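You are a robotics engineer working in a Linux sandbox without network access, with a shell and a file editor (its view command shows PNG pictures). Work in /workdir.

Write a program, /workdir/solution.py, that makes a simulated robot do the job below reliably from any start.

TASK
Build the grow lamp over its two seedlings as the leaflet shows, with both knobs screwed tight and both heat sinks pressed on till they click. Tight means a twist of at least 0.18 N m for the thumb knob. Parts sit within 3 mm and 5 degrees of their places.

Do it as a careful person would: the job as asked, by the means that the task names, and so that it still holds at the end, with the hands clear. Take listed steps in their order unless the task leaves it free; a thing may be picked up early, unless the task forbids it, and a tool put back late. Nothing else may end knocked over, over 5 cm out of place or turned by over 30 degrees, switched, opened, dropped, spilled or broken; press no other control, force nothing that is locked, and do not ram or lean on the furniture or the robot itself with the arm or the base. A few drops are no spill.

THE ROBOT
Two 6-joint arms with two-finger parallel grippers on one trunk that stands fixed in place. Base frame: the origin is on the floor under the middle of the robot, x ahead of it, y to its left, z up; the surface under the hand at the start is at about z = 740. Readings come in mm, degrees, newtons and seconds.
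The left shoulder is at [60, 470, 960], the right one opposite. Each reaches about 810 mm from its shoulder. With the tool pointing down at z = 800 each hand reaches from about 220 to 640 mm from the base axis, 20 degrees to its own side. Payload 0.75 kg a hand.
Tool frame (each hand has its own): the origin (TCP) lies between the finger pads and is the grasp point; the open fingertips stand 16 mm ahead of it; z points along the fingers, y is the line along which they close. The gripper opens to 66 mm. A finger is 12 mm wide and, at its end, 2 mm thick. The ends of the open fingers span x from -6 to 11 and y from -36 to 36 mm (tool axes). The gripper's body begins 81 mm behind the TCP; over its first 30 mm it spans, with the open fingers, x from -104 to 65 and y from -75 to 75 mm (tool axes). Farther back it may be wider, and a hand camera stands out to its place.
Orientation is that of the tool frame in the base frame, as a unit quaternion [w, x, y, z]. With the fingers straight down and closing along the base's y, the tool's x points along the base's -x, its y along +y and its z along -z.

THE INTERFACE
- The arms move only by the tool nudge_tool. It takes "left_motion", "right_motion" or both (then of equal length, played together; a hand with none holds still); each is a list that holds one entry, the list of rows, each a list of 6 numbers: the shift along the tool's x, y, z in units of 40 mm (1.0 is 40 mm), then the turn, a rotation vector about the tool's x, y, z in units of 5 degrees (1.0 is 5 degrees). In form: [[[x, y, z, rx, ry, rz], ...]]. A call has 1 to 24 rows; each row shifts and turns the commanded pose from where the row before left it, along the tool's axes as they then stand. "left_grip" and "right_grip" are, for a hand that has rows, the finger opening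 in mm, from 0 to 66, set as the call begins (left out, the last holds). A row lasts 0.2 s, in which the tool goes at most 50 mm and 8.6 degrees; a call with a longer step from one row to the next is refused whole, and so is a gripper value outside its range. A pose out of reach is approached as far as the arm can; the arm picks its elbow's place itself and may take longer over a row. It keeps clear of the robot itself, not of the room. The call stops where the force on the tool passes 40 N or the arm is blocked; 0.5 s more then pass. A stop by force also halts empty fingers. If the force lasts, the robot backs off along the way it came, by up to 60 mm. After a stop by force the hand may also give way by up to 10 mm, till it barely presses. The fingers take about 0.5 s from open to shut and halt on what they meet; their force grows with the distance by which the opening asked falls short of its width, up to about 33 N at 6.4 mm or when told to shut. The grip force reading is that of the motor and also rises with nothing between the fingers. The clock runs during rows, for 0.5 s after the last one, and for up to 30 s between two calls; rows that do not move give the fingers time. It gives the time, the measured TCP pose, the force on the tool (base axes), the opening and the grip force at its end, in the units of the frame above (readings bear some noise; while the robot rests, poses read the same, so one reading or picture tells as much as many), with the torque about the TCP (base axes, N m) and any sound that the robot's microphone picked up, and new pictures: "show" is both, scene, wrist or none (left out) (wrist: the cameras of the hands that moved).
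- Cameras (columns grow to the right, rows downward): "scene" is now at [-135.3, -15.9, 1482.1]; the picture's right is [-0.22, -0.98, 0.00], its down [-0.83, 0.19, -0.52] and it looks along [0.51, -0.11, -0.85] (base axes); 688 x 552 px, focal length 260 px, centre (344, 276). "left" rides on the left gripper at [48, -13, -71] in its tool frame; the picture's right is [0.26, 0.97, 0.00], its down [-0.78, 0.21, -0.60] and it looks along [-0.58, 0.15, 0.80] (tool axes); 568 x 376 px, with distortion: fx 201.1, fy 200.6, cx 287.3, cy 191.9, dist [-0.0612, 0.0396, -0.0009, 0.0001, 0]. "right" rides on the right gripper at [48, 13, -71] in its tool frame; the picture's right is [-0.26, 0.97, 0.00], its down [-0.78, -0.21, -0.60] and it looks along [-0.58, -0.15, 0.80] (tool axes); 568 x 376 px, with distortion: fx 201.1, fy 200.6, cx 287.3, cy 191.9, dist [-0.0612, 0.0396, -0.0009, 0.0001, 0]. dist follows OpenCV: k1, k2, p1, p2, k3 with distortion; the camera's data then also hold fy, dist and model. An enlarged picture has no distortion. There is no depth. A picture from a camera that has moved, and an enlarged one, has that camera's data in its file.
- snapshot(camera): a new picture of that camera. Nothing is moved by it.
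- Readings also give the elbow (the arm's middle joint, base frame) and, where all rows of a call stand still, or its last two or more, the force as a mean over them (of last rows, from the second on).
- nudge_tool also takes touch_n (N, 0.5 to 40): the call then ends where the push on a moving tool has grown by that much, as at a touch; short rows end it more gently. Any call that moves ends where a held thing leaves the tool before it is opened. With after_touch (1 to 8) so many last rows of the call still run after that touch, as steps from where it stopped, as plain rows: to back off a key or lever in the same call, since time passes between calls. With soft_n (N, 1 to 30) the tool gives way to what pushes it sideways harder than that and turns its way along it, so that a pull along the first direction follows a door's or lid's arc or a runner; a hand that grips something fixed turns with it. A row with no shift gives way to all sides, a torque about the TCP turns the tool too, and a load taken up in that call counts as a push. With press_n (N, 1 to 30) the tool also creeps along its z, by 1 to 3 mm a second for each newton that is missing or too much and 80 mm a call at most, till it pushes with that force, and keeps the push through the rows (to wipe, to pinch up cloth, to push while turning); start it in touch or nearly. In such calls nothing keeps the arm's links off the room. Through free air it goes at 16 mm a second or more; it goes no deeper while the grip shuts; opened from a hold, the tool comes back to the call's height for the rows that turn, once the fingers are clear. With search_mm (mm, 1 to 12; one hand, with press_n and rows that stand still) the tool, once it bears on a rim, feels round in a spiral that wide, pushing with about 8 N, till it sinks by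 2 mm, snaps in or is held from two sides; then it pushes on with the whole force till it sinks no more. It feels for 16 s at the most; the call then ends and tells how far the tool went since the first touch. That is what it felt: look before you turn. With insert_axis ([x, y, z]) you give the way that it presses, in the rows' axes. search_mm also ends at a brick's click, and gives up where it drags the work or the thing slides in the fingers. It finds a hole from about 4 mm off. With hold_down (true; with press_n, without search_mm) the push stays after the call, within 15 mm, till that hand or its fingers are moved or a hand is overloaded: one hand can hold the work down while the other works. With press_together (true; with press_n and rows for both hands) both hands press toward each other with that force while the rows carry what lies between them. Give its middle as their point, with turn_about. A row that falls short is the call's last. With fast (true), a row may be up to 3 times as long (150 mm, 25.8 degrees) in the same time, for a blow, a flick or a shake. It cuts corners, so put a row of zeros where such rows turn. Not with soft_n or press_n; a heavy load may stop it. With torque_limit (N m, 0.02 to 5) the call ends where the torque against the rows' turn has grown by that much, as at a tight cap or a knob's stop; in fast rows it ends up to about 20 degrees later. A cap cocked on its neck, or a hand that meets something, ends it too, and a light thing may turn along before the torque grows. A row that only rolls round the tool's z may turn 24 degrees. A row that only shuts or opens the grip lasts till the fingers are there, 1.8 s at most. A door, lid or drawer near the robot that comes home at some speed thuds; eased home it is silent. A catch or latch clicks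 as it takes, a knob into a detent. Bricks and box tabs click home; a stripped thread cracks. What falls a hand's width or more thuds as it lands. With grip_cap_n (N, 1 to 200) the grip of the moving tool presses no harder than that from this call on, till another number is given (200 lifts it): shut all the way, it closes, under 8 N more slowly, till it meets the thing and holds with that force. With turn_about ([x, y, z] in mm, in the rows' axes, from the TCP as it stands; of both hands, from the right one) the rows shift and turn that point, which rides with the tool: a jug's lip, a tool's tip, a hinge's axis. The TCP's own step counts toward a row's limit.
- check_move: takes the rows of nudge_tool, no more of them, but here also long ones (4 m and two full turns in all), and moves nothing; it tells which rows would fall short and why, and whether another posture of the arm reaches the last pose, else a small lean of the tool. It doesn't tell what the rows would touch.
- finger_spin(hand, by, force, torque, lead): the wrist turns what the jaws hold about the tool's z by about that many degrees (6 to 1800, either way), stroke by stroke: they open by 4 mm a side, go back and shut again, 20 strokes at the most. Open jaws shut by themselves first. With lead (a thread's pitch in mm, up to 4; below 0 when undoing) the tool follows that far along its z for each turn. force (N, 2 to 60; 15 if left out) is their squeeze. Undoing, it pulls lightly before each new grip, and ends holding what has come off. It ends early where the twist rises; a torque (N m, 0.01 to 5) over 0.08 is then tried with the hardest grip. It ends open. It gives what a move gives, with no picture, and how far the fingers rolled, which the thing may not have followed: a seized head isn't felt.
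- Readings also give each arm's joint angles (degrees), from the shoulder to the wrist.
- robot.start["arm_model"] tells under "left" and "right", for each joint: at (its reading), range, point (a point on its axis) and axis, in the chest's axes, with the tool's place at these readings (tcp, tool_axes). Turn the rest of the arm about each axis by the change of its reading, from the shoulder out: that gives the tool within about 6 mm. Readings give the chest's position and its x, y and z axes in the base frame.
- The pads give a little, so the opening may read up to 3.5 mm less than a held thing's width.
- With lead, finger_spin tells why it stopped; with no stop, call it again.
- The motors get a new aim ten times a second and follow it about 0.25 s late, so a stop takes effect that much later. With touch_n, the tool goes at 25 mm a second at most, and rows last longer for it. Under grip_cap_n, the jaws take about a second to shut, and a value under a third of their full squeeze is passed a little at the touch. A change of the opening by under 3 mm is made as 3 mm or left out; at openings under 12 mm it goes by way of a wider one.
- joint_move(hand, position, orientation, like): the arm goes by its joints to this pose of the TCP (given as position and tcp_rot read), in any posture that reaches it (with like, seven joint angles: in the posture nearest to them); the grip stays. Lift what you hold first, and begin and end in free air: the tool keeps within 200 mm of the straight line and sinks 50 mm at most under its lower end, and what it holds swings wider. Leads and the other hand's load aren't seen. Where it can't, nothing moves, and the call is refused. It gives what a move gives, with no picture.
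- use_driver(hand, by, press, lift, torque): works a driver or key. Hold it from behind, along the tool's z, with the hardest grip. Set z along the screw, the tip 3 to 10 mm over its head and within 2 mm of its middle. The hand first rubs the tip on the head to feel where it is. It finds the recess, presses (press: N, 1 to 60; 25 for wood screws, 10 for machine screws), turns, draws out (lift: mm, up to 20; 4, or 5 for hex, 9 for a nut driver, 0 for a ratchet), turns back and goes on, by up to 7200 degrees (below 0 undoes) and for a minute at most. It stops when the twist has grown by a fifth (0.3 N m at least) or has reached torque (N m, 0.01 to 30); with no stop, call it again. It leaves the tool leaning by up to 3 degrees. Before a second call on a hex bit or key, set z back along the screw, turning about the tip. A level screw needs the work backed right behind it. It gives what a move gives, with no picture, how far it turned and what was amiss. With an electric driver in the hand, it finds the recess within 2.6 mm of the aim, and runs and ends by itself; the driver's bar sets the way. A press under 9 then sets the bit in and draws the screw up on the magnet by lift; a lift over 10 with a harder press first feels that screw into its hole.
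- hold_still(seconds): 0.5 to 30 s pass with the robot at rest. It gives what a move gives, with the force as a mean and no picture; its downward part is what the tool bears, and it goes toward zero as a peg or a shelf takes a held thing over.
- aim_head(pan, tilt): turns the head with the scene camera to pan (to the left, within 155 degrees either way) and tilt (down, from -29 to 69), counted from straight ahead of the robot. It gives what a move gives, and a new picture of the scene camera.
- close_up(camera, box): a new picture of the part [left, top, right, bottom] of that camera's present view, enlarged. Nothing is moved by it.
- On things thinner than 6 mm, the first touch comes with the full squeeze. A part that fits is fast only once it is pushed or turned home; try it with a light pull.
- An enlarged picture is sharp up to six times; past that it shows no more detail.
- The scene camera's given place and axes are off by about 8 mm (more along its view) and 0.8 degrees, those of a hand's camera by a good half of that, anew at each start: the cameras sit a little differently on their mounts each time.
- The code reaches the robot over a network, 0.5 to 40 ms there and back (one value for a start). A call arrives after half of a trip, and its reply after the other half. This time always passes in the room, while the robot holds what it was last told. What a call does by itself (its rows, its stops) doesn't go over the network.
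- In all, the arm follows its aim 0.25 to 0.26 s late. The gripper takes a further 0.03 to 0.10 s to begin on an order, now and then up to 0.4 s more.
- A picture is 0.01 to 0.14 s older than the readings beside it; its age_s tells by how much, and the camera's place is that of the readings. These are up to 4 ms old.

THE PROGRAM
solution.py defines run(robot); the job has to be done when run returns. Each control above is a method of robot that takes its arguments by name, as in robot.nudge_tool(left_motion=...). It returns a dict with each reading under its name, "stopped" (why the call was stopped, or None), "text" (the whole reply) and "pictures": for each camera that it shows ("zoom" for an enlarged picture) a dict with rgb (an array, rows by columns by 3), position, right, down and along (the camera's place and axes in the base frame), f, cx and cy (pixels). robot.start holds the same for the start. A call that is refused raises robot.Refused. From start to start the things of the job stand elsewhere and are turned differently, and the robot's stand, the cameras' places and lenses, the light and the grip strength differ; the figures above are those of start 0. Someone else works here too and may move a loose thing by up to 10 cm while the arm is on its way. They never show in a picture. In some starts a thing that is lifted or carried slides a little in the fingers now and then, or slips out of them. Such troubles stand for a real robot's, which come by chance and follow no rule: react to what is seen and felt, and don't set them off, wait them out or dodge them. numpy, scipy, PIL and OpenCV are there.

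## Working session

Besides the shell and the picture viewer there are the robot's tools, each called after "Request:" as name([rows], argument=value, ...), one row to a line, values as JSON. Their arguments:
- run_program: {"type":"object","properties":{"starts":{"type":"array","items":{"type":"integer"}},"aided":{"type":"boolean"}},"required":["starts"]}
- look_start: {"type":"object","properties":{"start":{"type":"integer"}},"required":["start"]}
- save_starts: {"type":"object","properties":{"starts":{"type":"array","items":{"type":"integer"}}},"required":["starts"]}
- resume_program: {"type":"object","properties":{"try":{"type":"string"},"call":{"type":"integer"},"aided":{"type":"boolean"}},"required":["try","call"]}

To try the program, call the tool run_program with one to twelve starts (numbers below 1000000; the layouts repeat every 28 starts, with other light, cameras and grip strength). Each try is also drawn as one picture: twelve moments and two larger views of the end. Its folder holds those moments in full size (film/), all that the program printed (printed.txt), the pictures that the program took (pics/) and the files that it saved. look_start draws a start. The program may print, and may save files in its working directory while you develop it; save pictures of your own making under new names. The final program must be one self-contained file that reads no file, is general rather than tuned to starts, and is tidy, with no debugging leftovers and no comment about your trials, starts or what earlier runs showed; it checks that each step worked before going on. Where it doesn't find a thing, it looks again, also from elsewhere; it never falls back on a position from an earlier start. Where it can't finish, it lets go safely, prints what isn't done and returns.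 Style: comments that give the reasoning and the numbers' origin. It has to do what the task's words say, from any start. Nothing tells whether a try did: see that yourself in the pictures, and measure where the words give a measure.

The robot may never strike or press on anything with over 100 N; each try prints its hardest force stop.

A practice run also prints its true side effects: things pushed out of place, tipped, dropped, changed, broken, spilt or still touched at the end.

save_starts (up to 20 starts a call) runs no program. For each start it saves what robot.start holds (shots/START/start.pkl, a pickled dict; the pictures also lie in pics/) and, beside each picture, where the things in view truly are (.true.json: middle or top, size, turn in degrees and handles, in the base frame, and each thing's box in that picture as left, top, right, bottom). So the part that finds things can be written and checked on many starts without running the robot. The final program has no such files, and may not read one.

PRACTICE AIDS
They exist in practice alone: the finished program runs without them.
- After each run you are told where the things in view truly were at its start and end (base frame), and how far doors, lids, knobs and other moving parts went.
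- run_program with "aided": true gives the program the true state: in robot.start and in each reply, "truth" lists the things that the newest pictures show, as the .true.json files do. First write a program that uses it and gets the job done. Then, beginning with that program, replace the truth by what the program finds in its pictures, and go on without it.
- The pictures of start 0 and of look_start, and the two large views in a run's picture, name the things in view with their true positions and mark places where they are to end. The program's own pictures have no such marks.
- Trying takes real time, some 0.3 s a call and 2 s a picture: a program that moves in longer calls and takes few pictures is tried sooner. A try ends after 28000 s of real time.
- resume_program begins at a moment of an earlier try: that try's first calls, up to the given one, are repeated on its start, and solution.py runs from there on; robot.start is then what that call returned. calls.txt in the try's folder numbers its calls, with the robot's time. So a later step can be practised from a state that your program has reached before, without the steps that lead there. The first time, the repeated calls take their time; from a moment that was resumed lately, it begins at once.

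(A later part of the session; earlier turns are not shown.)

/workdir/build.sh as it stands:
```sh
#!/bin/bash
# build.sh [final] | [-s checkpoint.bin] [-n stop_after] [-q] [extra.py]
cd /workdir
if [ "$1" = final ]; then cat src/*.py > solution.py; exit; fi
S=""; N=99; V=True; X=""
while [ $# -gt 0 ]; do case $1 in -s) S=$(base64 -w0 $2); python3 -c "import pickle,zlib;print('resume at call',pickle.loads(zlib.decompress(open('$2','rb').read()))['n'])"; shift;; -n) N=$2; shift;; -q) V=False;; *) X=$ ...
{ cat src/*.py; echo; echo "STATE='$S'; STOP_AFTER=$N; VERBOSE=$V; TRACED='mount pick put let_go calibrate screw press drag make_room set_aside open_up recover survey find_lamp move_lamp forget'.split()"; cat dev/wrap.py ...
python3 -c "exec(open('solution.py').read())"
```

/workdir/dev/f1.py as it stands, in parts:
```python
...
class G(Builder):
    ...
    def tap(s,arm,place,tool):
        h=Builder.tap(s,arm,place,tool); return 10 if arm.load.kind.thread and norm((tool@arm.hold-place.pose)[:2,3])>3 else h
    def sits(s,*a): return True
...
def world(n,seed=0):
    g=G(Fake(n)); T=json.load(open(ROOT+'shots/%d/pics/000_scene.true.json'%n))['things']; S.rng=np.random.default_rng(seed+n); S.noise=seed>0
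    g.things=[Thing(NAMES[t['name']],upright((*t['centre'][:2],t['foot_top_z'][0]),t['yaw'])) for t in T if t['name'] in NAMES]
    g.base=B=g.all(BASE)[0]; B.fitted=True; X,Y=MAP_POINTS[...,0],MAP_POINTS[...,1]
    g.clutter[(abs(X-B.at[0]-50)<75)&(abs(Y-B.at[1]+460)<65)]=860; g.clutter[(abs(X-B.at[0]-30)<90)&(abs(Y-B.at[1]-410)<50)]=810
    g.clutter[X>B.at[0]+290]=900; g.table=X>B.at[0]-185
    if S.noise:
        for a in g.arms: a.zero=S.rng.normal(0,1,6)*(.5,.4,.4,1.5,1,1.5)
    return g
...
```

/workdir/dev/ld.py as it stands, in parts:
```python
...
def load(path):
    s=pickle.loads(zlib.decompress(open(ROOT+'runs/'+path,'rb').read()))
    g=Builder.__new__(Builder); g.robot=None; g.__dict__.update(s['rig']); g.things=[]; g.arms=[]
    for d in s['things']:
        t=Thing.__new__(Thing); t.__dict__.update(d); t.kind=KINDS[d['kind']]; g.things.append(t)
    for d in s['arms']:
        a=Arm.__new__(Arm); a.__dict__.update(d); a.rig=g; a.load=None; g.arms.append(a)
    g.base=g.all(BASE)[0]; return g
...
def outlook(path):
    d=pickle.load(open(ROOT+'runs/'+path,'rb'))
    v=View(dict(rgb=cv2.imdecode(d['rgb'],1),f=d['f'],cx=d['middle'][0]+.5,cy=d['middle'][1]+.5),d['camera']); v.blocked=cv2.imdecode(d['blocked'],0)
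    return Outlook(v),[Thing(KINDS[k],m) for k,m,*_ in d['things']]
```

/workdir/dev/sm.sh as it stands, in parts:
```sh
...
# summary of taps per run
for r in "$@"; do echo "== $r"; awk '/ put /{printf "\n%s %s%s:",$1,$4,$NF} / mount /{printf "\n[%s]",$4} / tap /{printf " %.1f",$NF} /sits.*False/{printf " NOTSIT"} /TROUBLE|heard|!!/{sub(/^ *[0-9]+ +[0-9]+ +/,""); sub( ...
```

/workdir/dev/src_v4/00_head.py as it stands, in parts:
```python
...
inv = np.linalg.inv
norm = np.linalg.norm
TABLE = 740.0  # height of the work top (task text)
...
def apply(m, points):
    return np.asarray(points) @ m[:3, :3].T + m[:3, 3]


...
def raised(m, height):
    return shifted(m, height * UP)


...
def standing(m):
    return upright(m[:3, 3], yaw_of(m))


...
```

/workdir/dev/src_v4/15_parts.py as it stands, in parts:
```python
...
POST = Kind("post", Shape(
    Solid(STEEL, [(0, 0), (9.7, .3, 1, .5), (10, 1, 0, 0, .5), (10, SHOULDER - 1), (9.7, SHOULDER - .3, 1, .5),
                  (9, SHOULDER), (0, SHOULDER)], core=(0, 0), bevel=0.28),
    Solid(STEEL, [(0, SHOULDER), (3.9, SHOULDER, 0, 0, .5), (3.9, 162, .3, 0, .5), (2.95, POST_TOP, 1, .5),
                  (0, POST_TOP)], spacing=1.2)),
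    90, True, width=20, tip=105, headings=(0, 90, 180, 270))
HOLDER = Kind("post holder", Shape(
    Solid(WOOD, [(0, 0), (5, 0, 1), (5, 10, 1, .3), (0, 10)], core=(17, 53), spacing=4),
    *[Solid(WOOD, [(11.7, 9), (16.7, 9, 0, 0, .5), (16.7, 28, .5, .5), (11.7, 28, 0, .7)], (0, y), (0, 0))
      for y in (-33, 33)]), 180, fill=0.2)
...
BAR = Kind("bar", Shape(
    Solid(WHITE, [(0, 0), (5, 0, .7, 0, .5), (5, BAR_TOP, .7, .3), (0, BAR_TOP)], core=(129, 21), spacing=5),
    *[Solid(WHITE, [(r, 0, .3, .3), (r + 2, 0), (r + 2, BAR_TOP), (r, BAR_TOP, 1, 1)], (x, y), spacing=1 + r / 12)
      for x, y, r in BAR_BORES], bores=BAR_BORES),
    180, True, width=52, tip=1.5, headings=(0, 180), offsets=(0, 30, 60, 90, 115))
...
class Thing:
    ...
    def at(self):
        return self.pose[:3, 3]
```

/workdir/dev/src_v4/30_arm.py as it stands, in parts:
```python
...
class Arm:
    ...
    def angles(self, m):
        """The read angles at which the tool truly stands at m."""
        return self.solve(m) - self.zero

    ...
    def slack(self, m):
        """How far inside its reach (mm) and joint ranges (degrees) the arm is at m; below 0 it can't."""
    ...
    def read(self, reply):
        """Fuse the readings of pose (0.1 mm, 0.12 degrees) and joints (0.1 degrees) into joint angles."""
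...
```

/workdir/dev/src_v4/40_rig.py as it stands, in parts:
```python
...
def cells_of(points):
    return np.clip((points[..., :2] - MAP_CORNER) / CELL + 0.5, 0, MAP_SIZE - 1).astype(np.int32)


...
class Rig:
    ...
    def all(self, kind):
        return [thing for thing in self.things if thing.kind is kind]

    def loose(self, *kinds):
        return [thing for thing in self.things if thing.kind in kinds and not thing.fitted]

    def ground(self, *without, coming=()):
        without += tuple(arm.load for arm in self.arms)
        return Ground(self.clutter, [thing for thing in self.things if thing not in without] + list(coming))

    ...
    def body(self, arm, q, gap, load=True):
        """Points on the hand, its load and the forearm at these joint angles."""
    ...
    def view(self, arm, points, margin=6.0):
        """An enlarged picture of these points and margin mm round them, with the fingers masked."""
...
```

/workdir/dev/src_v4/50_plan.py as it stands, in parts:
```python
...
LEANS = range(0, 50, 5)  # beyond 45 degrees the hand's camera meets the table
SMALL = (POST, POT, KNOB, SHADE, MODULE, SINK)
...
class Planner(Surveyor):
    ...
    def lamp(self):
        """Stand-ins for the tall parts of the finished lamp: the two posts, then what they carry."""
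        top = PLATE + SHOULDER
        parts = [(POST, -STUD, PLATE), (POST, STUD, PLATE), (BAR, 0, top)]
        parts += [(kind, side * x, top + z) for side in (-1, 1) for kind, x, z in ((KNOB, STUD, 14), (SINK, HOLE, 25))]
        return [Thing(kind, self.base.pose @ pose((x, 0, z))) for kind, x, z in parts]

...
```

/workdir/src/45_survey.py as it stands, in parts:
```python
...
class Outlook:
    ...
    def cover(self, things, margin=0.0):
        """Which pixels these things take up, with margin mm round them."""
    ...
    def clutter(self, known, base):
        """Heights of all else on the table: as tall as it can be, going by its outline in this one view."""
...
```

View /workdir/pics/a.png

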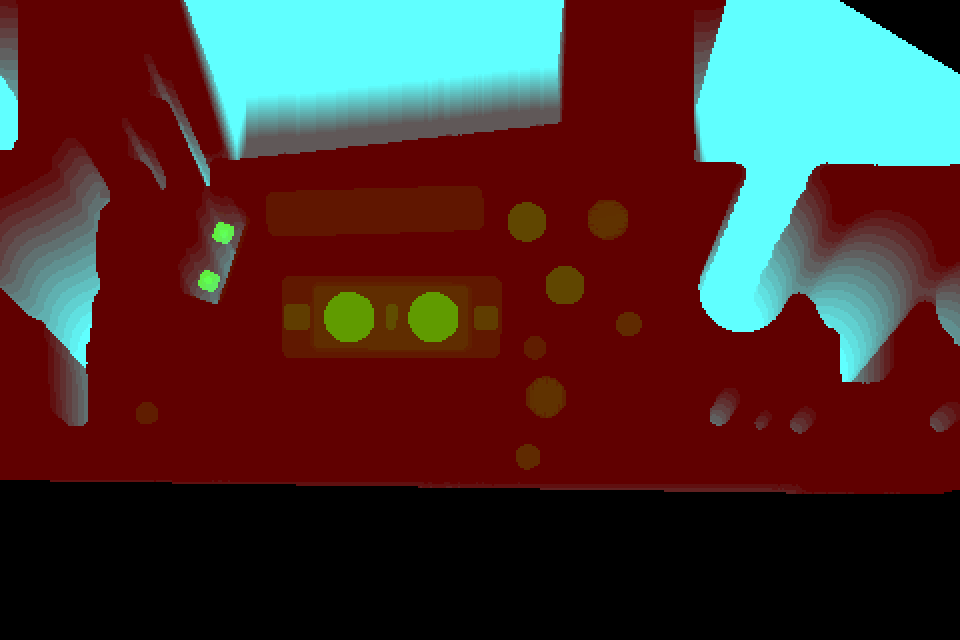

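```bash
cd /workdir/dev; cat > x9.py <<'EOF'
exec(open('ld.py').read())
g=load('024_start9/cp_3.bin'); o,known=outlook('024_start9/stock_2.pkl'); print([(t.kind.name,t.at) for t in known if t.kind in (POST,HOLDER)]); k0=load('024_start9/cp_0.bin').things; g.clutter=o.clutter(k0,g.base)
bar=g.all(BAR)[0]; mov=g.loose(*SMALL)
gr=g.ground(bar,*g.loose(POST),coming=g.lamp()[:2])
for arm in g.arms:
    for grip in itertools.product(BAR.headings,LEANS,BAR.offsets):
        tool=standing(bar.pose)@BAR.grip(*grip)
        if arm.slack(tool)>0:
            pts=g.body(arm,arm.angles(tool),66,False); x,y=cells_of(pts).T; h=pts[:,2]-gr.near[x,y]; i=h.argmin()
            print(arm.name,grip,'%.1f %.1f'%(arm.slack(tool),arm.slack(raised(tool,BAR.hover))),'%.0f'%h[i],pts[i],apply(inv(tool),pts[i]),g.clutter[x[i],y[i]])
im=o.view.rgb.copy(); c=o.cover(k0,6); im[c]=im[c]//2+(0,0,100); odd=~o.bare&~c; im[odd]=im[odd]//2+(100,0,0)
cv2.imwrite('../pics/a.png',cv2.resize(im[250:700,350:900,::-1],None,fx=1.5,fy=1.5))
EOF
python3 x9.py
```

```text
[]
left (180, 20, 115) 1.4 3.9 1 [598.2 248.6 741. ] [  7.5 -33.   16. ] 740.0
left (180, 25, 115) 2.5 5.0 1 [598.2 247.8 740.9] [  7.5 -33.   16. ] 740.0
left (180, 30, 90) 0.7 3.3 1 [599.  221.9 740.7] [  7.5 -33.   16. ] 740.0
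left (180, 30, 115) 2.9 5.6 1 [598.2 246.9 740.7] [  7.5 -33.   16. ] 740.0
left (180, 35, 90) 1.0 3.8 -1 [593.1 315.7 767. ] [ 70. -36. -60.] 740.0
left (180, 35, 115) 2.9 5.7 1 [598.3 246.1 740.6] [  7.5 -33.   16. ] 740.0
left (180, 40, 90) 0.8 3.7 -9 [593.  316.8 758.6] [ 70. -36. -60.] 740.0
left (180, 40, 115) 2.4 5.3 -3 [604.5 334.5 765. ] [ 60. -24. -60.] 740.0
left (180, 45, 90) 0.2 3.2 -18 [593.  317.1 750. ] [ 70. -36. -60.] 740.0
left (180, 45, 115) 1.5 4.6 -11 [604.5 335.4 757. ] [ 60. -24. -60.] 740.0
```

View /workdir/pics/a.png

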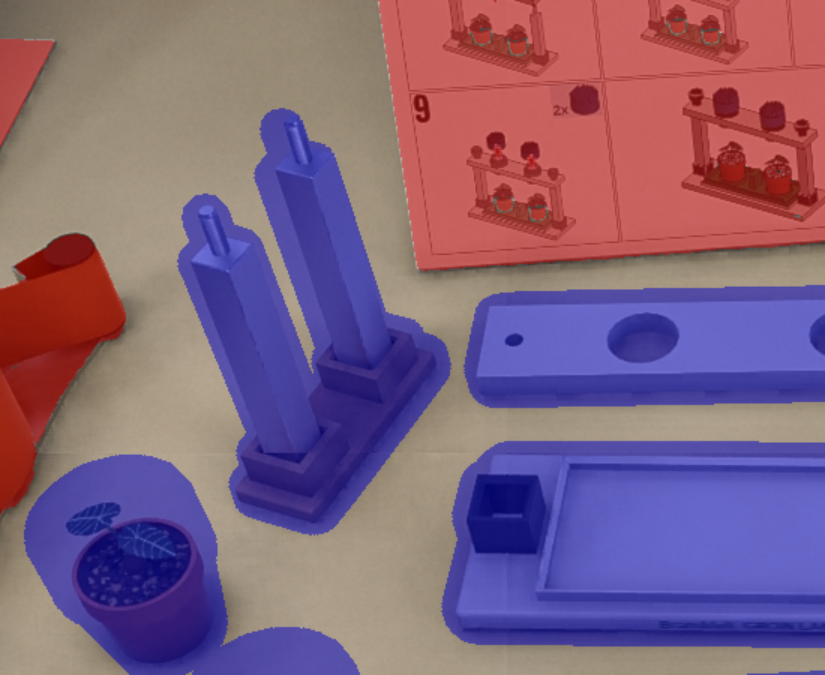

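```bash
cd /workdir/dev; python3 - <<'EOF'
s=open('f1.py').read()
s=s.replace("return 10 if arm.load.kind.thread and norm((tool@arm.hold-place.pose)[:2,3])>3 else h","return h if not arm.load.kind.thread else 10 if norm((tool@arm.hold-place.pose)[:2,3])>3 else 6.5")
s=s.replace("g.clutter[X>B.at[0]+290]=900;","f=X-B.at[0]-205; g.clutter[f>0]=np.clip(TABLE+2*f[f>0],795,960);")
open('f1.py','w').write(s)
EOF
(python3 f1.py 1 14 9 20 27 & python3 f1.py 1 21 3 10 11; wait) 2>&1 | cut -c1-420
```

```text
14 sau:l0 pot:l5 pot:l0? pot:l15 drag:l30 pos:l30 pos:l0 bar:l15@90? bar:l15@115 kno:r35/186 kno:r15> kno:l0/112 sha:r40 sha:r5> sha:l10 mod:l10 mod:l0 sin:l30? sin:l30 press:l10 sin:l35 press:l0 | 637 calls 4140 rows 19s
Mishap: no grip reaches the knob
21 MISSING ['post holder'] sau:r0 pot:l0 pot:l20 sin:r0? sin:r0> pos:l0> pos:r0 pos:l0 bar:l25@30 kno:r0/112 XXX | 292 calls 1943 rows 22s
 9 MISSING ['post holder'] sau:l0 pot:l5 pot:l0 mod:r0> pos:l30? pos:l30 pos:l0? pos:l0 bar:l15@90? bar:l30@60 kno:r30/186 kno:r0> kno:l0/112 sha:r35 sha:r30> sha:l0 mod:l10 mod:l0 sin:l20 press:l10 sin:r25> sin:l0 press:l0 | 668 calls 4379 rows 24s
Mishap: no grip reaches the pot
20 MISSING ['post holder'] sau:l20 pot:l25 XXX | 38 calls 226 rows 1s
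 3 sau:l0 pot:l0 pot:l0 pos:l15 pos:l0 bar:l10 kno:r10/186 kno:r0? kno:r5> kno:l0/112 sha:l10 sha:r5> sha:l5 mod:l0 mod:l0 sin:r25 press:l0 sin:r15? sin:r15> sin:l0 press:l0 | 660 calls 4363 rows 26s
Mishap: no grip reaches the shade
10 sau:r0 pot:l25 pot:l5 pos:l0? pos:l0> pos:r0 pos:l10 bar:r15@30 kno:r0/112 kno:r0> kno:l0/112 sha:r0 XXX | 459 calls 3178 rows 20s
27 MISSING ['post holder'] sau:r20 pot:r40 pot:l30 sha:r0> drag:r130 kno:r0> pos:l15? pos:l20> pos:r10 pos:l35? pos:l35 bar:r35 kno:r5/186 kno:r5> kno:l35/186 sha:r20 sha:r35? sha:r35 mod:r20 mod:l35 sin:r15 press:r15 sin:r0> sin:r35 press:r35 | 756 calls 4958 rows 32s
11 MISSING ['post holder'] sau:r0 pot:l25 pot:l0 mod:l0> kno:l45? kno:r45> pos:l0> pos:r0 pos:l10? pos:l10 bar:l25@60 kno:r0/112 kno:r0> kno:l0/112 sha:r5 sha:r30 mod:r20 mod:l5 sin:r0? sin:r0 press:r0 sin:l20 press:l5 | 601 calls 3978 rows 36s
```

```bash
cd /workdir; ./build.sh -n 0
```

```text
(no output)
```

Request:
run_program(starts=[10,11,12,13,14,15,16,17,18,19,20,21])

```text
start 10: the program ran to its end; ended at 94 s after 46 calls; force stops 0; side effects: none; picture: runs/025_start10/film.png
truly, at the start (base frame, mm): lamp base middle [448.0, -32.0, 759.0], turned -95.0 degrees; pot saucer middle [302.0, 50.0, 757.0], turned -90.0 degrees; lamp bar middle [556.0, -56.0, 747.0], turned -92.0 degrees; square post middle [517.0, 180.0, 832.0], turned -88.0 degrees; seedling pot middle [400.0, 151.0, 780.0], turned -87.0 degrees; lamp shade middle [583.0, -240.0, 762.0], turned -154.0 degrees; light module middle [338.0, 239.0, 749.0], turned 95.0 degrees; square post middle [583.0, 182.0, 832.0], turned -88.0 degrees; seedling pot middle [404.0, 235.0, 780.0], turned -9.0 degrees; lamp shade middle [698.0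, -357.0, 762.0], turned 140.0 degrees; light module middle [401.0, -259.0, 749.0], turned 56.0 degrees; thumb knob middle [496.0, -253.0, 753.0], turned 101.0 degrees; heat sink middle [485.0, -377.0, 755.0], turned 107.0 degrees; thumb knob middle [349.0, -223.0, 753.0], turned -90.0 degrees; heat sink middle [375.0, -358.0, 755.0], turned -38.0 degrees; post holder middle [550.0, 181.0, 754.0], turned -88.0 degrees
truly, at the end (base frame, mm): lamp base middle [448.0, -32.0, 759.0], turned -95.0 degrees; pot saucer middle [302.0, 50.0, 757.0], turned -90.0 degrees; lamp bar middle [556.0, -56.0, 747.0], turned -92.0 degrees; square post middle [517.0, 180.0, 832.0], turned -88.0 degrees; seedling pot middle [400.0, 151.0, 780.0], turned -87.0 degrees; lamp shade middle [583.0, -240.0, 762.0], turned -154.0 degrees; light module middle [338.0, 239.0, 749.0], turned 95.0 degrees; square post middle [583.0, 182.0, 832.0], turned -88.0 degrees; seedling pot middle [404.0, 235.0, 780.0], turned -9.0 degrees; lamp shade middle [698.0, -357.0, 762.0], turned 140.0 degrees; light module middle [401.0, -259.0, 749.0], turned 56.0 degrees; thumb knob middle [496.0, -253.0, 753.0], turned 101.0 degrees; heat sink middle [485.0, -377.0, 755.0], turned 107.0 degrees; thumb knob middle [349.0, -223.0, 753.0], turned -90.0 degrees; heat sink middle [375.0, -358.0, 755.0], turned -38.0 degrees; filter cartridge middle [325.0, -452.0, 756.0], turned 90.0 degrees
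truly, parts that move: brown carton right bottom flap turns from 90 (shut) to 0 (open) degrees: -0 at the start, -0 to -0 on the way, -0 at the end
doubts [] fitted 1

start 11: the program ran to its end; ended at 99 s after 47 calls; force stops 0; side effects: none; picture: runs/025_start11/film.png
truly, at the start (base frame, mm): lamp base middle [444.0, -23.0, 759.0], turned -86.0 degrees; pot saucer middle [308.0, 9.0, 757.0], turned -84.0 degrees; lamp bar middle [555.0, 10.0, 747.0], turned -90.0 degrees; square post middle [528.0, 207.0, 832.0], turned -100.0 degrees; seedling pot middle [497.0, 300.0, 780.0], turned -82.0 degrees; lamp shade middle [508.0, -208.0, 762.0], turned 117.0 degrees; light module middle [416.0, 172.0, 749.0], turned -29.0 degrees; square post middle [593.0, 196.0, 832.0], turned -100.0 degrees; seedling pot middle [326.0, 212.0, 780.0], turned -158.0 degrees; lamp shade middle [467.0, -329.0, 762.0], turned 97.0 degrees; light module middle [285.0, 145.0, 749.0], turned 60.0 degrees; thumb knob middle [613.0, 1.0, 753.0], turned -105.0 degrees; heat sink middle [305.0, -140.0, 755.0], turned -102.0 degrees; thumb knob middle [598.0, -297.0, 753.0], turned -125.0 degrees; heat sink middle [349.0, -218.0, 755.0], turned 135.0 degrees; filter cartridge middle [325.0, -402.0, 756.0], turned 90.0 degrees
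truly, at the end (base frame, mm): lamp base middle [444.0, -23.0, 759.0], turned -86.0 degrees; pot saucer middle [308.0, 9.0, 757.0], turned -84.0 degrees; lamp bar middle [555.0, 10.0, 747.0], turned -90.0 degrees; square post middle [528.0, 207.0, 832.0], turned -100.0 degrees; seedling pot middle [497.0, 300.0, 780.0], turned -82.0 degrees; lamp shade middle [508.0, -208.0, 762.0], turned 117.0 degrees; light module middle [416.0, 172.0, 749.0], turned -29.0 degrees; square post middle [593.0, 196.0, 832.0], turned -100.0 degrees; seedling pot middle [326.0, 212.0, 780.0], turned -158.0 degrees; lamp shade middle [467.0, -329.0, 762.0], turned 97.0 degrees; light module middle [285.0, 145.0, 749.0], turned 60.0 degrees; thumb knob middle [613.0, 1.0, 753.0], turned -105.0 degrees; heat sink middle [305.0, -140.0, 755.0], turned -102.0 degrees; thumb knob middle [598.0, -297.0, 753.0], turned -125.0 degrees; heat sink middle [349.0, -218.0, 755.0], turned 135.0 degrees; float keeper middle [315.0, -455.0, 747.0], turned 90.0 degrees
truly, parts that move: brown carton right bottom flap turns from 90 (shut) to 0 (open) degrees: -0 at the start, -0 to -0 on the way, -0 at the end
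doubts [] fitted 1

start 12: the program ran to its end; ended at 94 s after 47 calls; force stops 0; side effects: none; picture: runs/025_start12/film.png
truly, at the start (base frame, mm): lamp base middle [496.0, 66.0, 759.0], turned -88.0 degrees; pot saucer middle [381.0, 105.0, 757.0], turned -86.0 degrees; lamp bar middle [619.0, 64.0, 747.0], turned -87.0 degrees; square post middle [537.0, 269.0, 832.0], turned -98.0 degrees; seedling pot middle [514.0, 341.0, 780.0], turned 9.0 degrees; lamp shade middle [623.0, -240.0, 762.0], turned -129.0 degrees; light module middle [446.0, 297.0, 749.0], turned 40.0 degrees; square post middle [602.0, 260.0, 832.0], turned -98.0 degrees; seedling pot middle [356.0, 301.0, 780.0], turned 54.0 degrees; lamp shade middle [701.0, -216.0, 762.0], turned 175.0 degrees; light module middle [493.0, -218.0, 749.0], turned -88.0 degrees; thumb knob middle [653.0, -154.0, 753.0], turned -177.0 degrees; heat sink middle [408.0, -286.0, 755.0], turned 50.0 degrees; thumb knob middle [371.0, -79.0, 753.0], turned 56.0 degrees; heat sink middle [566.0, -140.0, 755.0], turned -64.0 degrees; post holder middle [570.0, 265.0, 754.0], turned -98.0 degrees
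truly, at the end (base frame, mm): lamp base middle [496.0, 66.0, 759.0], turned -88.0 degrees; pot saucer middle [381.0, 105.0, 757.0], turned -86.0 degrees; lamp bar middle [619.0, 64.0, 747.0], turned -87.0 degrees; square post middle [537.0, 269.0, 832.0], turned -98.0 degrees; seedling pot middle [514.0, 341.0, 780.0], turned 9.0 degrees; lamp shade middle [623.0, -240.0, 762.0], turned -129.0 degrees; light module middle [446.0, 297.0, 749.0], turned 40.0 degrees; square post middle [602.0, 260.0, 832.0], turned -98.0 degrees; seedling pot middle [356.0, 301.0, 780.0], turned 54.0 degrees; lamp shade middle [701.0, -216.0, 762.0], turned 175.0 degrees; light module middle [493.0, -218.0, 749.0], turned -88.0 degrees; thumb knob middle [653.0, -154.0, 753.0], turned -177.0 degrees; heat sink middle [408.0, -286.0, 755.0], turned 50.0 degrees; thumb knob middle [371.0, -79.0, 753.0], turned 56.0 degrees; heat sink middle [566.0, -140.0, 755.0], turned -64.0 degrees; float ring middle [365.0, -455.0, 747.0], turned 90.0 degrees
truly, parts that move: brown carton right bottom flap turns from 90 (shut) to 0 (open) degrees: -0 at the start, -0 to -0 on the way, -0 at the end
doubts [] fitted 1

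start 13: the program ran to its end; ended at 93 s after 47 calls; force stops 0; side effects: none; picture: runs/025_start13/film.png
truly, at the start (base frame, mm): lamp base middle [435.0, -77.0, 759.0], turned -89.0 degrees; pot saucer middle [303.0, -101.0, 757.0], turned 81.0 degrees; lamp bar middle [570.0, -87.0, 747.0], turned -83.0 degrees; square post middle [501.0, 150.0, 832.0], turned -88.0 degrees; seedling pot middle [332.0, 141.0, 780.0], turned -36.0 degrees; lamp shade middle [453.0, -419.0, 762.0], turned 63.0 degrees; light module middle [258.0, 49.0, 749.0], turned 30.0 degrees; square post middle [567.0, 152.0, 832.0], turned -88.0 degrees; seedling pot middle [426.0, 141.0, 780.0], turned 86.0 degrees; lamp shade middle [492.0, -287.0, 762.0], turned 6.0 degrees; light module middle [315.0, -251.0, 749.0], turned 2.0 degrees; thumb knob middle [582.0, -397.0, 753.0], turned -47.0 degrees; heat sink middle [327.0, -365.0, 755.0], turned -1.0 degrees; thumb knob middle [391.0, -294.0, 753.0], turned -4.0 degrees; heat sink middle [327.0, 49.0, 755.0], turned -83.0 degrees; humidifier tank middle [485.0, -532.0, 790.0], turned 90.0 degrees
truly, at the end (base frame, mm): lamp base middle [435.0, -77.0, 759.0], turned -89.0 degrees; pot saucer middle [303.0, -101.0, 757.0], turned 81.0 degrees; lamp bar middle [570.0, -87.0, 747.0], turned -83.0 degrees; square post middle [501.0, 150.0, 832.0], turned -88.0 degrees; seedling pot middle [332.0, 141.0, 780.0], turned -36.0 degrees; lamp shade middle [453.0, -419.0, 762.0], turned 63.0 degrees; light module middle [258.0, 49.0, 749.0], turned 30.0 degrees; square post middle [567.0, 152.0, 832.0], turned -88.0 degrees; seedling pot middle [426.0, 141.0, 780.0], turned 86.0 degrees; lamp shade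 middle [492.0, -287.0, 762.0], turned 6.0 degrees; light module middle [315.0, -251.0, 749.0], turned 2.0 degrees; thumb knob middle [582.0, -397.0, 753.0], turned -47.0 degrees; heat sink middle [327.0, -365.0, 755.0], turned -1.0 degrees; thumb knob middle [391.0, -294.0, 753.0], turned -4.0 degrees; heat sink middle [327.0, 49.0, 755.0], turned -83.0 degrees; filter cartridge middle [325.0, -502.0, 756.0], turned 90.0 degrees
truly, parts that move: brown carton back bottom flap turns from 90 (shut) to 0 (open) degrees: 0 at the start, 0 to 0 on the way, 0 at the end
doubts [] fitted 1

start 14: the program ran to its end; ended at 109 s after 51 calls; force stops 0; side effects: none; picture: runs/025_start14/film.png
truly, at the start (base frame, mm): lamp base middle [500.0, 124.0, 759.0], turned -89.0 degrees; pot saucer middle [371.0, 110.0, 757.0], turned -82.0 degrees; lamp bar middle [620.0, 98.0, 747.0], turned -102.0 degrees; square post middle [527.0, 312.0, 832.0], turned -91.0 degrees; seedling pot middle [611.0, 384.0, 780.0], turned -88.0 degrees; lamp shade middle [622.0, -97.0, 762.0], turned -119.0 degrees; light module middle [327.0, 351.0, 749.0], turned -74.0 degrees; square post middle [593.0, 311.0, 832.0], turned -91.0 degrees; seedling pot middle [347.0, 280.0, 780.0], turned -49.0 degrees; lamp shade middle [489.0, -210.0, 762.0], turned 117.0 degrees; light module middle [367.0, -28.0, 749.0], turned 96.0 degrees; thumb knob middle [552.0, -91.0, 753.0], turned -176.0 degrees; heat sink middle [429.0, -60.0, 755.0], turned -9.0 degrees; thumb knob middle [623.0, -163.0, 753.0], turned -114.0 degrees; heat sink middle [351.0, -158.0, 755.0], turned -65.0 degrees; post holder middle [560.0, 311.0, 754.0], turned -91.0 degrees
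truly, at the end (base frame, mm): lamp base middle [500.0, 124.0, 759.0], turned -89.0 degrees; pot saucer middle [371.0, 110.0, 757.0], turned -82.0 degrees; lamp bar middle [620.0, 98.0, 747.0], turned -102.0 degrees; square post middle [527.0, 312.0, 832.0], turned -91.0 degrees; seedling pot middle [611.0, 384.0, 780.0], turned -88.0 degrees; lamp shade middle [622.0, -97.0, 762.0], turned -119.0 degrees; light module middle [327.0, 351.0, 749.0], turned -74.0 degrees; square post middle [593.0, 311.0, 832.0], turned -91.0 degrees; seedling pot middle [347.0, 280.0, 780.0], turned -49.0 degrees; lamp shade middle [489.0, -210.0, 762.0], turned 117.0 degrees; light module middle [367.0, -28.0, 749.0], turned 96.0 degrees; thumb knob middle [552.0, -91.0, 753.0], turned -176.0 degrees; heat sink middle [429.0, -60.0, 755.0], turned -9.0 degrees; thumb knob middle [623.0, -163.0, 753.0], turned -114.0 degrees; heat sink middle [351.0, -158.0, 755.0], turned -65.0 degrees; float ring middle [365.0, -405.0, 747.0], turned 90.0 degrees
doubts [] fitted 1

start 15: the program ran to its end; ended at 166 s after 63 calls; force stops 0; side effects: none; picture: runs/025_start15/film.png
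truly, at the start (base frame, mm): lamp base middle [446.0, 12.0, 759.0], turned -96.0 degrees; pot saucer middle [325.0, 10.0, 757.0], turned -90.0 degrees; lamp bar middle [573.0, 16.0, 747.0], turned -82.0 degrees; square post middle [496.0, 218.0, 832.0], turned -95.0 degrees; seedling pot middle [299.0, 228.0, 780.0], turned -175.0 degrees; lamp shade middle [350.0, -282.0, 762.0], turned 125.0 degrees; light module middle [310.0, 161.0, 749.0], turned -44.0 degrees; square post middle [562.0, 212.0, 832.0], turned -95.0 degrees; seedling pot middle [426.0, 299.0, 780.0], turned -168.0 degrees; lamp shade middle [698.0, -180.0, 762.0], turned 56.0 degrees; light module middle [257.0, 156.0, 749.0], turned 103.0 degrees; thumb knob middle [275.0, -153.0, 753.0], turned 0.0 degrees; heat sink middle [519.0, -196.0, 755.0], turned -41.0 degrees; thumb knob middle [568.0, -304.0, 753.0], turned 101.0 degrees; heat sink middle [415.0, -191.0, 755.0], turned -57.0 degrees; post holder middle [529.0, 215.0, 754.0], turned -95.0 degrees
truly, at the end (base frame, mm): lamp base middle [446.0, 12.0, 759.0], turned -96.0 degrees; pot saucer middle [325.0, 10.0, 757.0], turned -90.0 degrees; lamp bar middle [573.0, 16.0, 747.0], turned -82.0 degrees; square post middle [496.0, 218.0, 832.0], turned -95.0 degrees; seedling pot middle [299.0, 228.0, 780.0], turned -175.0 degrees; lamp shade middle [350.0, -282.0, 762.0], turned 125.0 degrees; light module middle [310.0, 161.0, 749.0], turned -44.0 degrees; square post middle [562.0, 212.0, 832.0], turned -95.0 degrees; seedling pot middle [426.0, 299.0, 780.0], turned -168.0 degrees; lamp shade middle [698.0, -180.0, 762.0], turned 56.0 degrees; light module middle [257.0, 156.0, 749.0], turned 103.0 degrees; thumb knob middle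 [275.0, -153.0, 753.0], turned 0.0 degrees; heat sink middle [519.0, -196.0, 755.0], turned -41.0 degrees; thumb knob middle [568.0, -304.0, 753.0], turned 101.0 degrees; heat sink middle [415.0, -191.0, 755.0], turned -57.0 degrees; float ring middle [315.0, -505.0, 747.0], turned 90.0 degrees
truly, parts that move: brown carton right bottom flap turns from 90 (shut) to 0 (open) degrees: -0 at the start, -0 to -0 on the way, -0 at the end
doubts [] fitted 1

start 16: the program ran to its end; ended at 169 s after 72 calls; force stops 0; side effects: none; picture: runs/025_start16/film.png
truly, at the start (base frame, mm): lamp base middle [434.0, 56.0, 759.0], turned -88.0 degrees; pot saucer middle [307.0, 78.0, 757.0], turned -84.0 degrees; lamp bar middle [562.0, 79.0, 747.0], turned -89.0 degrees; square post middle [569.0, 265.0, 832.0], turned -80.0 degrees; seedling pot middle [321.0, 331.0, 780.0], turned 137.0 degrees; lamp shade middle [590.0, -289.0, 762.0], turned 139.0 degrees; light module middle [493.0, 298.0, 749.0], turned -63.0 degrees; square post middle [634.0, 276.0, 832.0], turned -80.0 degrees; seedling pot middle [408.0, 258.0, 780.0], turned -172.0 degrees; lamp shade middle [408.0, -144.0, 762.0], turned 21.0 degrees; light module middle [293.0, -160.0, 749.0], turned -61.0 degrees; thumb knob middle [566.0, -149.0, 753.0], turned 100.0 degrees; heat sink middle [445.0, -229.0, 755.0], turned 165.0 degrees; thumb knob middle [353.0, -241.0, 753.0], turned -43.0 degrees; heat sink middle [338.0, -67.0, 755.0], turned 89.0 degrees; post holder middle [601.0, 270.0, 754.0], turned -80.0 degrees
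truly, at the end (base frame, mm): lamp base middle [434.0, 56.0, 759.0], turned -88.0 degrees; pot saucer middle [307.0, 78.0, 757.0], turned -84.0 degrees; lamp bar middle [562.0, 79.0, 747.0], turned -89.0 degrees; square post middle [569.0, 265.0, 832.0], turned -80.0 degrees; seedling pot middle [321.0, 331.0, 780.0], turned 137.0 degrees; lamp shade middle [590.0, -289.0, 762.0], turned 139.0 degrees; light module middle [493.0, 298.0, 749.0], turned -63.0 degrees; square post middle [634.0, 276.0, 832.0], turned -80.0 degrees; seedling pot middle [408.0, 258.0, 780.0], turned -172.0 degrees; lamp shade middle [408.0, -144.0, 762.0], turned 21.0 degrees; light module middle [293.0, -160.0, 749.0], turned -61.0 degrees; thumb knob middle [566.0, -149.0, 753.0], turned 100.0 degrees; heat sink middle [445.0, -229.0, 755.0], turned 165.0 degrees; thumb knob middle [353.0, -241.0, 753.0], turned -43.0 degrees; heat sink middle [338.0, -67.0, 755.0], turned 89.0 degrees; float ring middle [315.0, -455.0, 747.0], turned 90.0 degrees
truly, parts that move: brown carton right bottom flap turns from 90 (shut) to 0 (open) degrees: -0 at the start, -0 to -0 on the way, -0 at the end
doubts [] fitted 1

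start 17: the program ran to its end; ended at 51 s after 23 calls; force stops 0; side effects: none; picture: runs/025_start17/film.png
truly, at the start (base frame, mm): lamp base middle [455.0, 27.0, 759.0], turned -89.0 degrees; pot saucer middle [317.0, 40.0, 757.0], turned -79.0 degrees; lamp bar middle [555.0, 10.0, 747.0], turned -90.0 degrees; square post middle [550.0, 197.0, 832.0], turned -88.0 degrees; seedling pot middle [364.0, 228.0, 780.0], turned -16.0 degrees; lamp shade middle [580.0, -219.0, 762.0], turned 77.0 degrees; light module middle [552.0, 288.0, 749.0], turned 178.0 degrees; square post middle [616.0, 199.0, 832.0], turned -88.0 degrees; seedling pot middle [629.0, 281.0, 780.0], turned -35.0 degrees; lamp shade middle [455.0, -280.0, 762.0], turned 43.0 degrees; light module middle [510.0, -174.0, 749.0], turned 127.0 degrees; thumb knob middle [599.0, -330.0, 753.0], turned -153.0 degrees; heat sink middle [333.0, -123.0, 755.0], turned 85.0 degrees; thumb knob middle [412.0, -202.0, 753.0], turned 107.0 degrees; heat sink middle [323.0, -251.0, 755.0], turned -104.0 degrees; post holder middle [583.0, 198.0, 754.0], turned -88.0 degrees
truly, at the end (base frame, mm): lamp base middle [455.0, 27.0, 759.0], turned -89.0 degrees; pot saucer middle [317.0, 40.0, 757.0], turned -79.0 degrees; lamp bar middle [555.0, 10.0, 747.0], turned -90.0 degrees; square post middle [550.0, 197.0, 832.0], turned -88.0 degrees; seedling pot middle [364.0, 228.0, 780.0], turned -16.0 degrees; lamp shade middle [580.0, -219.0, 762.0], turned 77.0 degrees; light module middle [552.0, 288.0, 749.0], turned 178.0 degrees; square post middle [616.0, 199.0, 832.0], turned -88.0 degrees; seedling pot middle [629.0, 281.0, 780.0], turned -35.0 degrees; lamp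 shade middle [455.0, -280.0, 762.0], turned 43.0 degrees; light module middle [510.0, -174.0, 749.0], turned 127.0 degrees; thumb knob middle [599.0, -330.0, 753.0], turned -153.0 degrees; heat sink middle [333.0, -123.0, 755.0], turned 85.0 degrees; thumb knob middle [412.0, -202.0, 753.0], turned 107.0 degrees; heat sink middle [323.0, -251.0, 755.0], turned -104.0 degrees; float keeper middle [315.0, -455.0, 747.0], turned 90.0 degrees
FAILED Trouble('the base is not seen')

start 18: the program ran to its end; ended at 96 s after 46 calls; force stops 0; side effects: none; picture: runs/025_start18/film.png
truly, at the start (base frame, mm): lamp base middle [456.0, 19.0, 759.0], turned -93.0 degrees; pot saucer middle [320.0, -22.0, 757.0], turned -79.0 degrees; lamp bar middle [571.0, 71.0, 747.0], turned -88.0 degrees; square post middle [519.0, 250.0, 832.0], turned -92.0 degrees; seedling pot middle [334.0, 268.0, 780.0], turned 3.0 degrees; lamp shade middle [611.0, -201.0, 762.0], turned 115.0 degrees; light module middle [296.0, 183.0, 749.0], turned 142.0 degrees; square post middle [585.0, 247.0, 832.0], turned -92.0 degrees; seedling pot middle [417.0, 254.0, 780.0], turned -149.0 degrees; lamp shade middle [697.0, -280.0, 762.0], turned -109.0 degrees; light module middle [338.0, -313.0, 749.0], turned -140.0 degrees; thumb knob middle [491.0, -218.0, 753.0], turned -102.0 degrees; heat sink middle [399.0, -180.0, 755.0], turned -37.0 degrees; thumb knob middle [586.0, -287.0, 753.0], turned -19.0 degrees; heat sink middle [307.0, -220.0, 755.0], turned -153.0 degrees; post holder middle [552.0, 248.0, 754.0], turned -92.0 degrees
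truly, at the end (base frame, mm): lamp base middle [456.0, 19.0, 759.0], turned -93.0 degrees; pot saucer middle [320.0, -22.0, 757.0], turned -79.0 degrees; lamp bar middle [571.0, 71.0, 747.0], turned -88.0 degrees; square post middle [519.0, 250.0, 832.0], turned -92.0 degrees; seedling pot middle [334.0, 268.0, 780.0], turned 3.0 degrees; lamp shade middle [611.0, -201.0, 762.0], turned 115.0 degrees; light module middle [296.0, 183.0, 749.0], turned 142.0 degrees; square post middle [585.0, 247.0, 832.0], turned -92.0 degrees; seedling pot middle [417.0, 254.0, 780.0], turned -149.0 degrees; lamp shade middle [697.0, -280.0, 762.0], turned -109.0 degrees; light module middle [338.0, -313.0, 749.0], turned -140.0 degrees; thumb knob middle [491.0, -218.0, 753.0], turned -102.0 degrees; heat sink middle [399.0, -180.0, 755.0], turned -37.0 degrees; thumb knob middle [586.0, -287.0, 753.0], turned -19.0 degrees; heat sink middle [307.0, -220.0, 755.0], turned -153.0 degrees; float ring middle [315.0, -505.0, 747.0], turned 90.0 degrees
truly, parts that move: brown carton right bottom flap turns from 90 (shut) to 0 (open) degrees: -0 at the start, -0 to -0 on the way, -0 at the end
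doubts [] fitted 1

start 19: the program ran to its end; ended at 98 s after 47 calls; force stops 0; side effects: none; picture: runs/025_start19/film.png
truly, at the start (base frame, mm): lamp base middle [453.0, -25.0, 759.0], turned -86.0 degrees; pot saucer middle [310.0, -60.0, 757.0], turned -94.0 degrees; lamp bar middle [574.0, -27.0, 747.0], turned -92.0 degrees; square post middle [585.0, 153.0, 832.0], turned -76.0 degrees; seedling pot middle [315.0, 208.0, 780.0], turned 57.0 degrees; lamp shade middle [353.0, -283.0, 762.0], turned -113.0 degrees; light module middle [418.0, 152.0, 749.0], turned -2.0 degrees; square post middle [650.0, 169.0, 832.0], turned -76.0 degrees; seedling pot middle [403.0, 239.0, 780.0], turned -75.0 degrees; lamp shade middle [541.0, -251.0, 762.0], turned 150.0 degrees; light module middle [315.0, -378.0, 749.0], turned -134.0 degrees; thumb knob middle [325.0, -204.0, 753.0], turned 75.0 degrees; heat sink middle [439.0, -279.0, 755.0], turned -103.0 degrees; thumb knob middle [583.0, -345.0, 753.0], turned 90.0 degrees; heat sink middle [480.0, -372.0, 755.0], turned -169.0 degrees; filter cartridge middle [325.0, -452.0, 756.0], turned 90.0 degrees
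truly, at the end (base frame, mm): lamp base middle [453.0, -25.0, 759.0], turned -86.0 degrees; pot saucer middle [310.0, -60.0, 757.0], turned -94.0 degrees; lamp bar middle [574.0, -27.0, 747.0], turned -92.0 degrees; square post middle [585.0, 153.0, 832.0], turned -76.0 degrees; seedling pot middle [315.0, 208.0, 780.0], turned 57.0 degrees; lamp shade middle [353.0, -283.0, 762.0], turned -113.0 degrees; light module middle [418.0, 152.0, 749.0], turned -2.0 degrees; square post middle [650.0, 169.0, 832.0], turned -76.0 degrees; seedling pot middle [403.0, 239.0, 780.0], turned -75.0 degrees; lamp shade middle [541.0, -251.0, 762.0], turned 150.0 degrees; light module middle [315.0, -378.0, 749.0], turned -134.0 degrees; thumb knob middle [325.0, -204.0, 753.0], turned 75.0 degrees; heat sink middle [439.0, -279.0, 755.0], turned -103.0 degrees; thumb knob middle [583.0, -345.0, 753.0], turned 90.0 degrees; heat sink middle [480.0, -372.0, 755.0], turned -169.0 degrees; filter cartridge middle [325.0, -452.0, 756.0], turned 90.0 degrees
truly, parts that move: brown carton right bottom flap turns from 90 (shut) to 0 (open) degrees: -0 at the start, -0 to -0 on the way, -0 at the end
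doubts [] fitted 1

start 20: the program ran to its end; ended at 113 s after 51 calls; force stops 0; side effects: none; picture: runs/025_start20/film.png
truly, at the start (base frame, mm): lamp base middle [495.0, 10.0, 759.0], turned -90.0 degrees; pot saucer middle [353.0, 9.0, 757.0], turned -86.0 degrees; lamp bar middle [616.0, 70.0, 747.0], turned -92.0 degrees; square post middle [538.0, 266.0, 832.0], turned -83.0 degrees; seedling pot middle [450.0, 234.0, 780.0], turned -81.0 degrees; lamp shade middle [656.0, -245.0, 762.0], turned 137.0 degrees; light module middle [357.0, 247.0, 749.0], turned 84.0 degrees; square post middle [604.0, 273.0, 832.0], turned -83.0 degrees; seedling pot middle [693.0, 284.0, 780.0], turned 0.0 degrees; lamp shade middle [575.0, -185.0, 762.0], turned -74.0 degrees; light module middle [358.0, -132.0, 749.0], turned -36.0 degrees; thumb knob middle [490.0, -206.0, 753.0], turned -15.0 degrees; heat sink middle [450.0, -271.0, 755.0], turned 160.0 degrees; thumb knob middle [520.0, -332.0, 753.0], turned 22.0 degrees; heat sink middle [362.0, -235.0, 755.0], turned 176.0 degrees; filter cartridge middle [375.0, -402.0, 756.0], turned 90.0 degrees
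truly, at the end (base frame, mm): lamp base middle [495.0, 10.0, 759.0], turned -90.0 degrees; pot saucer middle [353.0, 9.0, 757.0], turned -86.0 degrees; lamp bar middle [616.0, 70.0, 747.0], turned -92.0 degrees; square post middle [538.0, 266.0, 832.0], turned -83.0 degrees; seedling pot middle [450.0, 234.0, 780.0], turned -81.0 degrees; lamp shade middle [656.0, -245.0, 762.0], turned 137.0 degrees; light module middle [357.0, 247.0, 749.0], turned 84.0 degrees; square post middle [604.0, 273.0, 832.0], turned -83.0 degrees; seedling pot middle [693.0, 284.0, 780.0], turned 0.0 degrees; lamp shade middle [575.0, -185.0, 762.0], turned -74.0 degrees; light module middle [358.0, -132.0, 749.0], turned -36.0 degrees; thumb knob middle [490.0, -206.0, 753.0], turned -15.0 degrees; heat sink middle [450.0, -271.0, 755.0], turned 160.0 degrees; thumb knob middle [520.0, -332.0, 753.0], turned 22.0 degrees; heat sink middle [362.0, -235.0, 755.0], turned 176.0 degrees; float keeper middle [365.0, -455.0, 747.0], turned 90.0 degrees
truly, parts that move: brown carton right bottom flap turns from 90 (shut) to 0 (open) degrees: -0 at the start, -0 to -0 on the way, -0 at the end
doubts [] fitted 1

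start 21: the program ran to its end; ended at 105 s after 49 calls; force stops 0; side effects: none; picture: runs/025_start21/film.png
truly, at the start (base frame, mm): lamp base middle [431.0, -16.0, 759.0], turned -93.0 degrees; pot saucer middle [302.0, 52.0, 757.0], turned 95.0 degrees; lamp bar middle [543.0, 3.0, 747.0], turned -87.0 degrees; square post middle [480.0, 206.0, 832.0], turned -93.0 degrees; seedling pot middle [301.0, 236.0, 780.0], turned -152.0 degrees; lamp shade middle [414.0, -280.0, 762.0], turned 106.0 degrees; light module middle [278.0, -111.0, 749.0], turned -24.0 degrees; square post middle [546.0, 203.0, 832.0], turned -93.0 degrees; seedling pot middle [504.0, 286.0, 780.0], turned 156.0 degrees; lamp shade middle [583.0, -194.0, 762.0], turned -87.0 degrees; light module middle [668.0, -251.0, 749.0], turned 131.0 degrees; thumb knob middle [744.0, -218.0, 753.0], turned -31.0 degrees; heat sink middle [411.0, -207.0, 755.0], turned -163.0 degrees; thumb knob middle [290.0, -185.0, 753.0], turned 119.0 degrees; heat sink middle [533.0, -325.0, 755.0], turned 163.0 degrees; filter cartridge middle [325.0, -402.0, 756.0], turned 90.0 degrees
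truly, at the end (base frame, mm): lamp base middle [431.0, -16.0, 759.0], turned -93.0 degrees; pot saucer middle [302.0, 52.0, 757.0], turned 95.0 degrees; lamp bar middle [543.0, 3.0, 747.0], turned -87.0 degrees; square post middle [480.0, 206.0, 832.0], turned -93.0 degrees; seedling pot middle [301.0, 236.0, 780.0], turned -152.0 degrees; lamp shade middle [414.0, -280.0, 762.0], turned 106.0 degrees; light module middle [278.0, -111.0, 749.0], turned -24.0 degrees; square post middle [546.0, 203.0, 832.0], turned -93.0 degrees; seedling pot middle [504.0, 286.0, 780.0], turned 156.0 degrees; lamp shade middle [583.0, -194.0, 762.0], turned -87.0 degrees; light module middle [668.0, -251.0, 749.0], turned 131.0 degrees; thumb knob middle [744.0, -218.0, 753.0], turned -31.0 degrees; heat sink middle [411.0, -207.0, 755.0], turned -163.0 degrees; thumb knob middle [290.0, -185.0, 753.0], turned 119.0 degrees; heat sink middle [533.0, -325.0, 755.0], turned 163.0 degrees; float keeper middle [315.0, -455.0, 747.0], turned 90.0 degrees
truly, parts that move: brown carton right bottom flap turns from 90 (shut) to 0 (open) degrees: -0 at the start, -0 to -0 on the way, -0 at the end
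doubts [] fitted 1
```

```bash
cd /workdir; for s in 10 11 12 13 14 15 16 17 18 19 20 21; do echo "== $s"; grep -E "stock#" runs/025_start$s/out.txt | sed -E 's/gone \(\) //; s/^ *[0-9]+ +[0-9]+ +//' | awk 'NR==1{sub(/new .* missing/,"missing")}1' | cut -c1-170; done; python3 - <<'EOF'
import pickle,cv2,json,numpy as np
ims=[]
for s in (17,15,16):
    d=pickle.load(open('runs/025_start%d/stock_1.pkl'%s,'rb')); im=cv2.imdecode(d['rgb'],1)[...,::-1]
    ims.append(cv2.resize(im[300:950,350:1750],None,fx=.7,fy=.7,interpolation=cv2.INTER_AREA))
cv2.imwrite('pics/a.png',np.vstack(ims))
EOF
```

```text
== 10
stock#1 missing ()
stock#2 new () missing ()
== 11
stock#1 missing ()
stock#2 new () missing ()
== 12
stock#1 missing ()
stock#2 new () missing ()
== 13
stock#1 missing ()
stock#2 new () missing ()
== 14
stock#1 missing (post holder,post,pot)
stock#2 new () missing (post holder,post,pot)
stock#3 new (post holder[563 309 740],post[597 309 750],post[530 309 750],pot[613 383 740]) missing ()
== 15
stock#1 missing (bar,post holder,post)
stock#2 new (bar[569  23 740]) missing (post holder,post)
stock#3 new () missing (post holder,post)
stock#4 new () missing (post holder,post)
stock#5 new () missing (post holder,post)
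stock#6 new () missing (post holder,post)
stock#7 new (post holder[526 218 740],post[559 215 750],post[494 221 750]) missing ()
== 16
stock#1 missing (post holder,post,knob)
stock#2 new () missing (post holder,post,knob)
stock#3 new (post holder[612 274 740],post[646 281 750],post[581 270 750]) missing (knob)
stock#4 new () missing (knob)
stock#5 new () missing (knob)
stock#6 new () missing (knob)
stock#7 new () missing (knob)
stock#8 new () missing (knob)
stock#9 new () missing (knob)
stock#10 new () missing (knob)
stock#11 new (knob[ 366 -239  740]) missing ()
== 17
stock#1 missing (base,bar,post holder,post)
stock#2 new (saucer[283  38 740],pot[327 220 740],pot[579 269 740],heat sink[ 300 -122  740],heat sink[ 289 -247  740],light module[ 469 -171  740],light module[506 276 7
stock#3 new (saucer[283  38 740],pot[327 220 740],pot[579 269 740],heat sink[ 300 -122  740],heat sink[ 288 -247  740],light module[ 469 -171  740],light module[506 276 7
== 18
stock#1 missing ()
stock#2 new () missing ()
== 19
stock#1 missing ()
stock#2 new () missing ()
== 20
stock#1 missing (post holder,post,pot)
stock#2 new () missing (post holder,post,pot)
stock#3 new (pot[684 289 740]) missing (post holder,post)
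stock#4 new (post holder[564 274 740],post[599 282 750],post[533 270 750]) missing ()
== 21
stock#1 missing (post holder,post)
stock#2 new () missing (post holder,post)
stock#3 new (post holder[512 204 740],post[545 202 750],post[480 205 750]) missing ()
```

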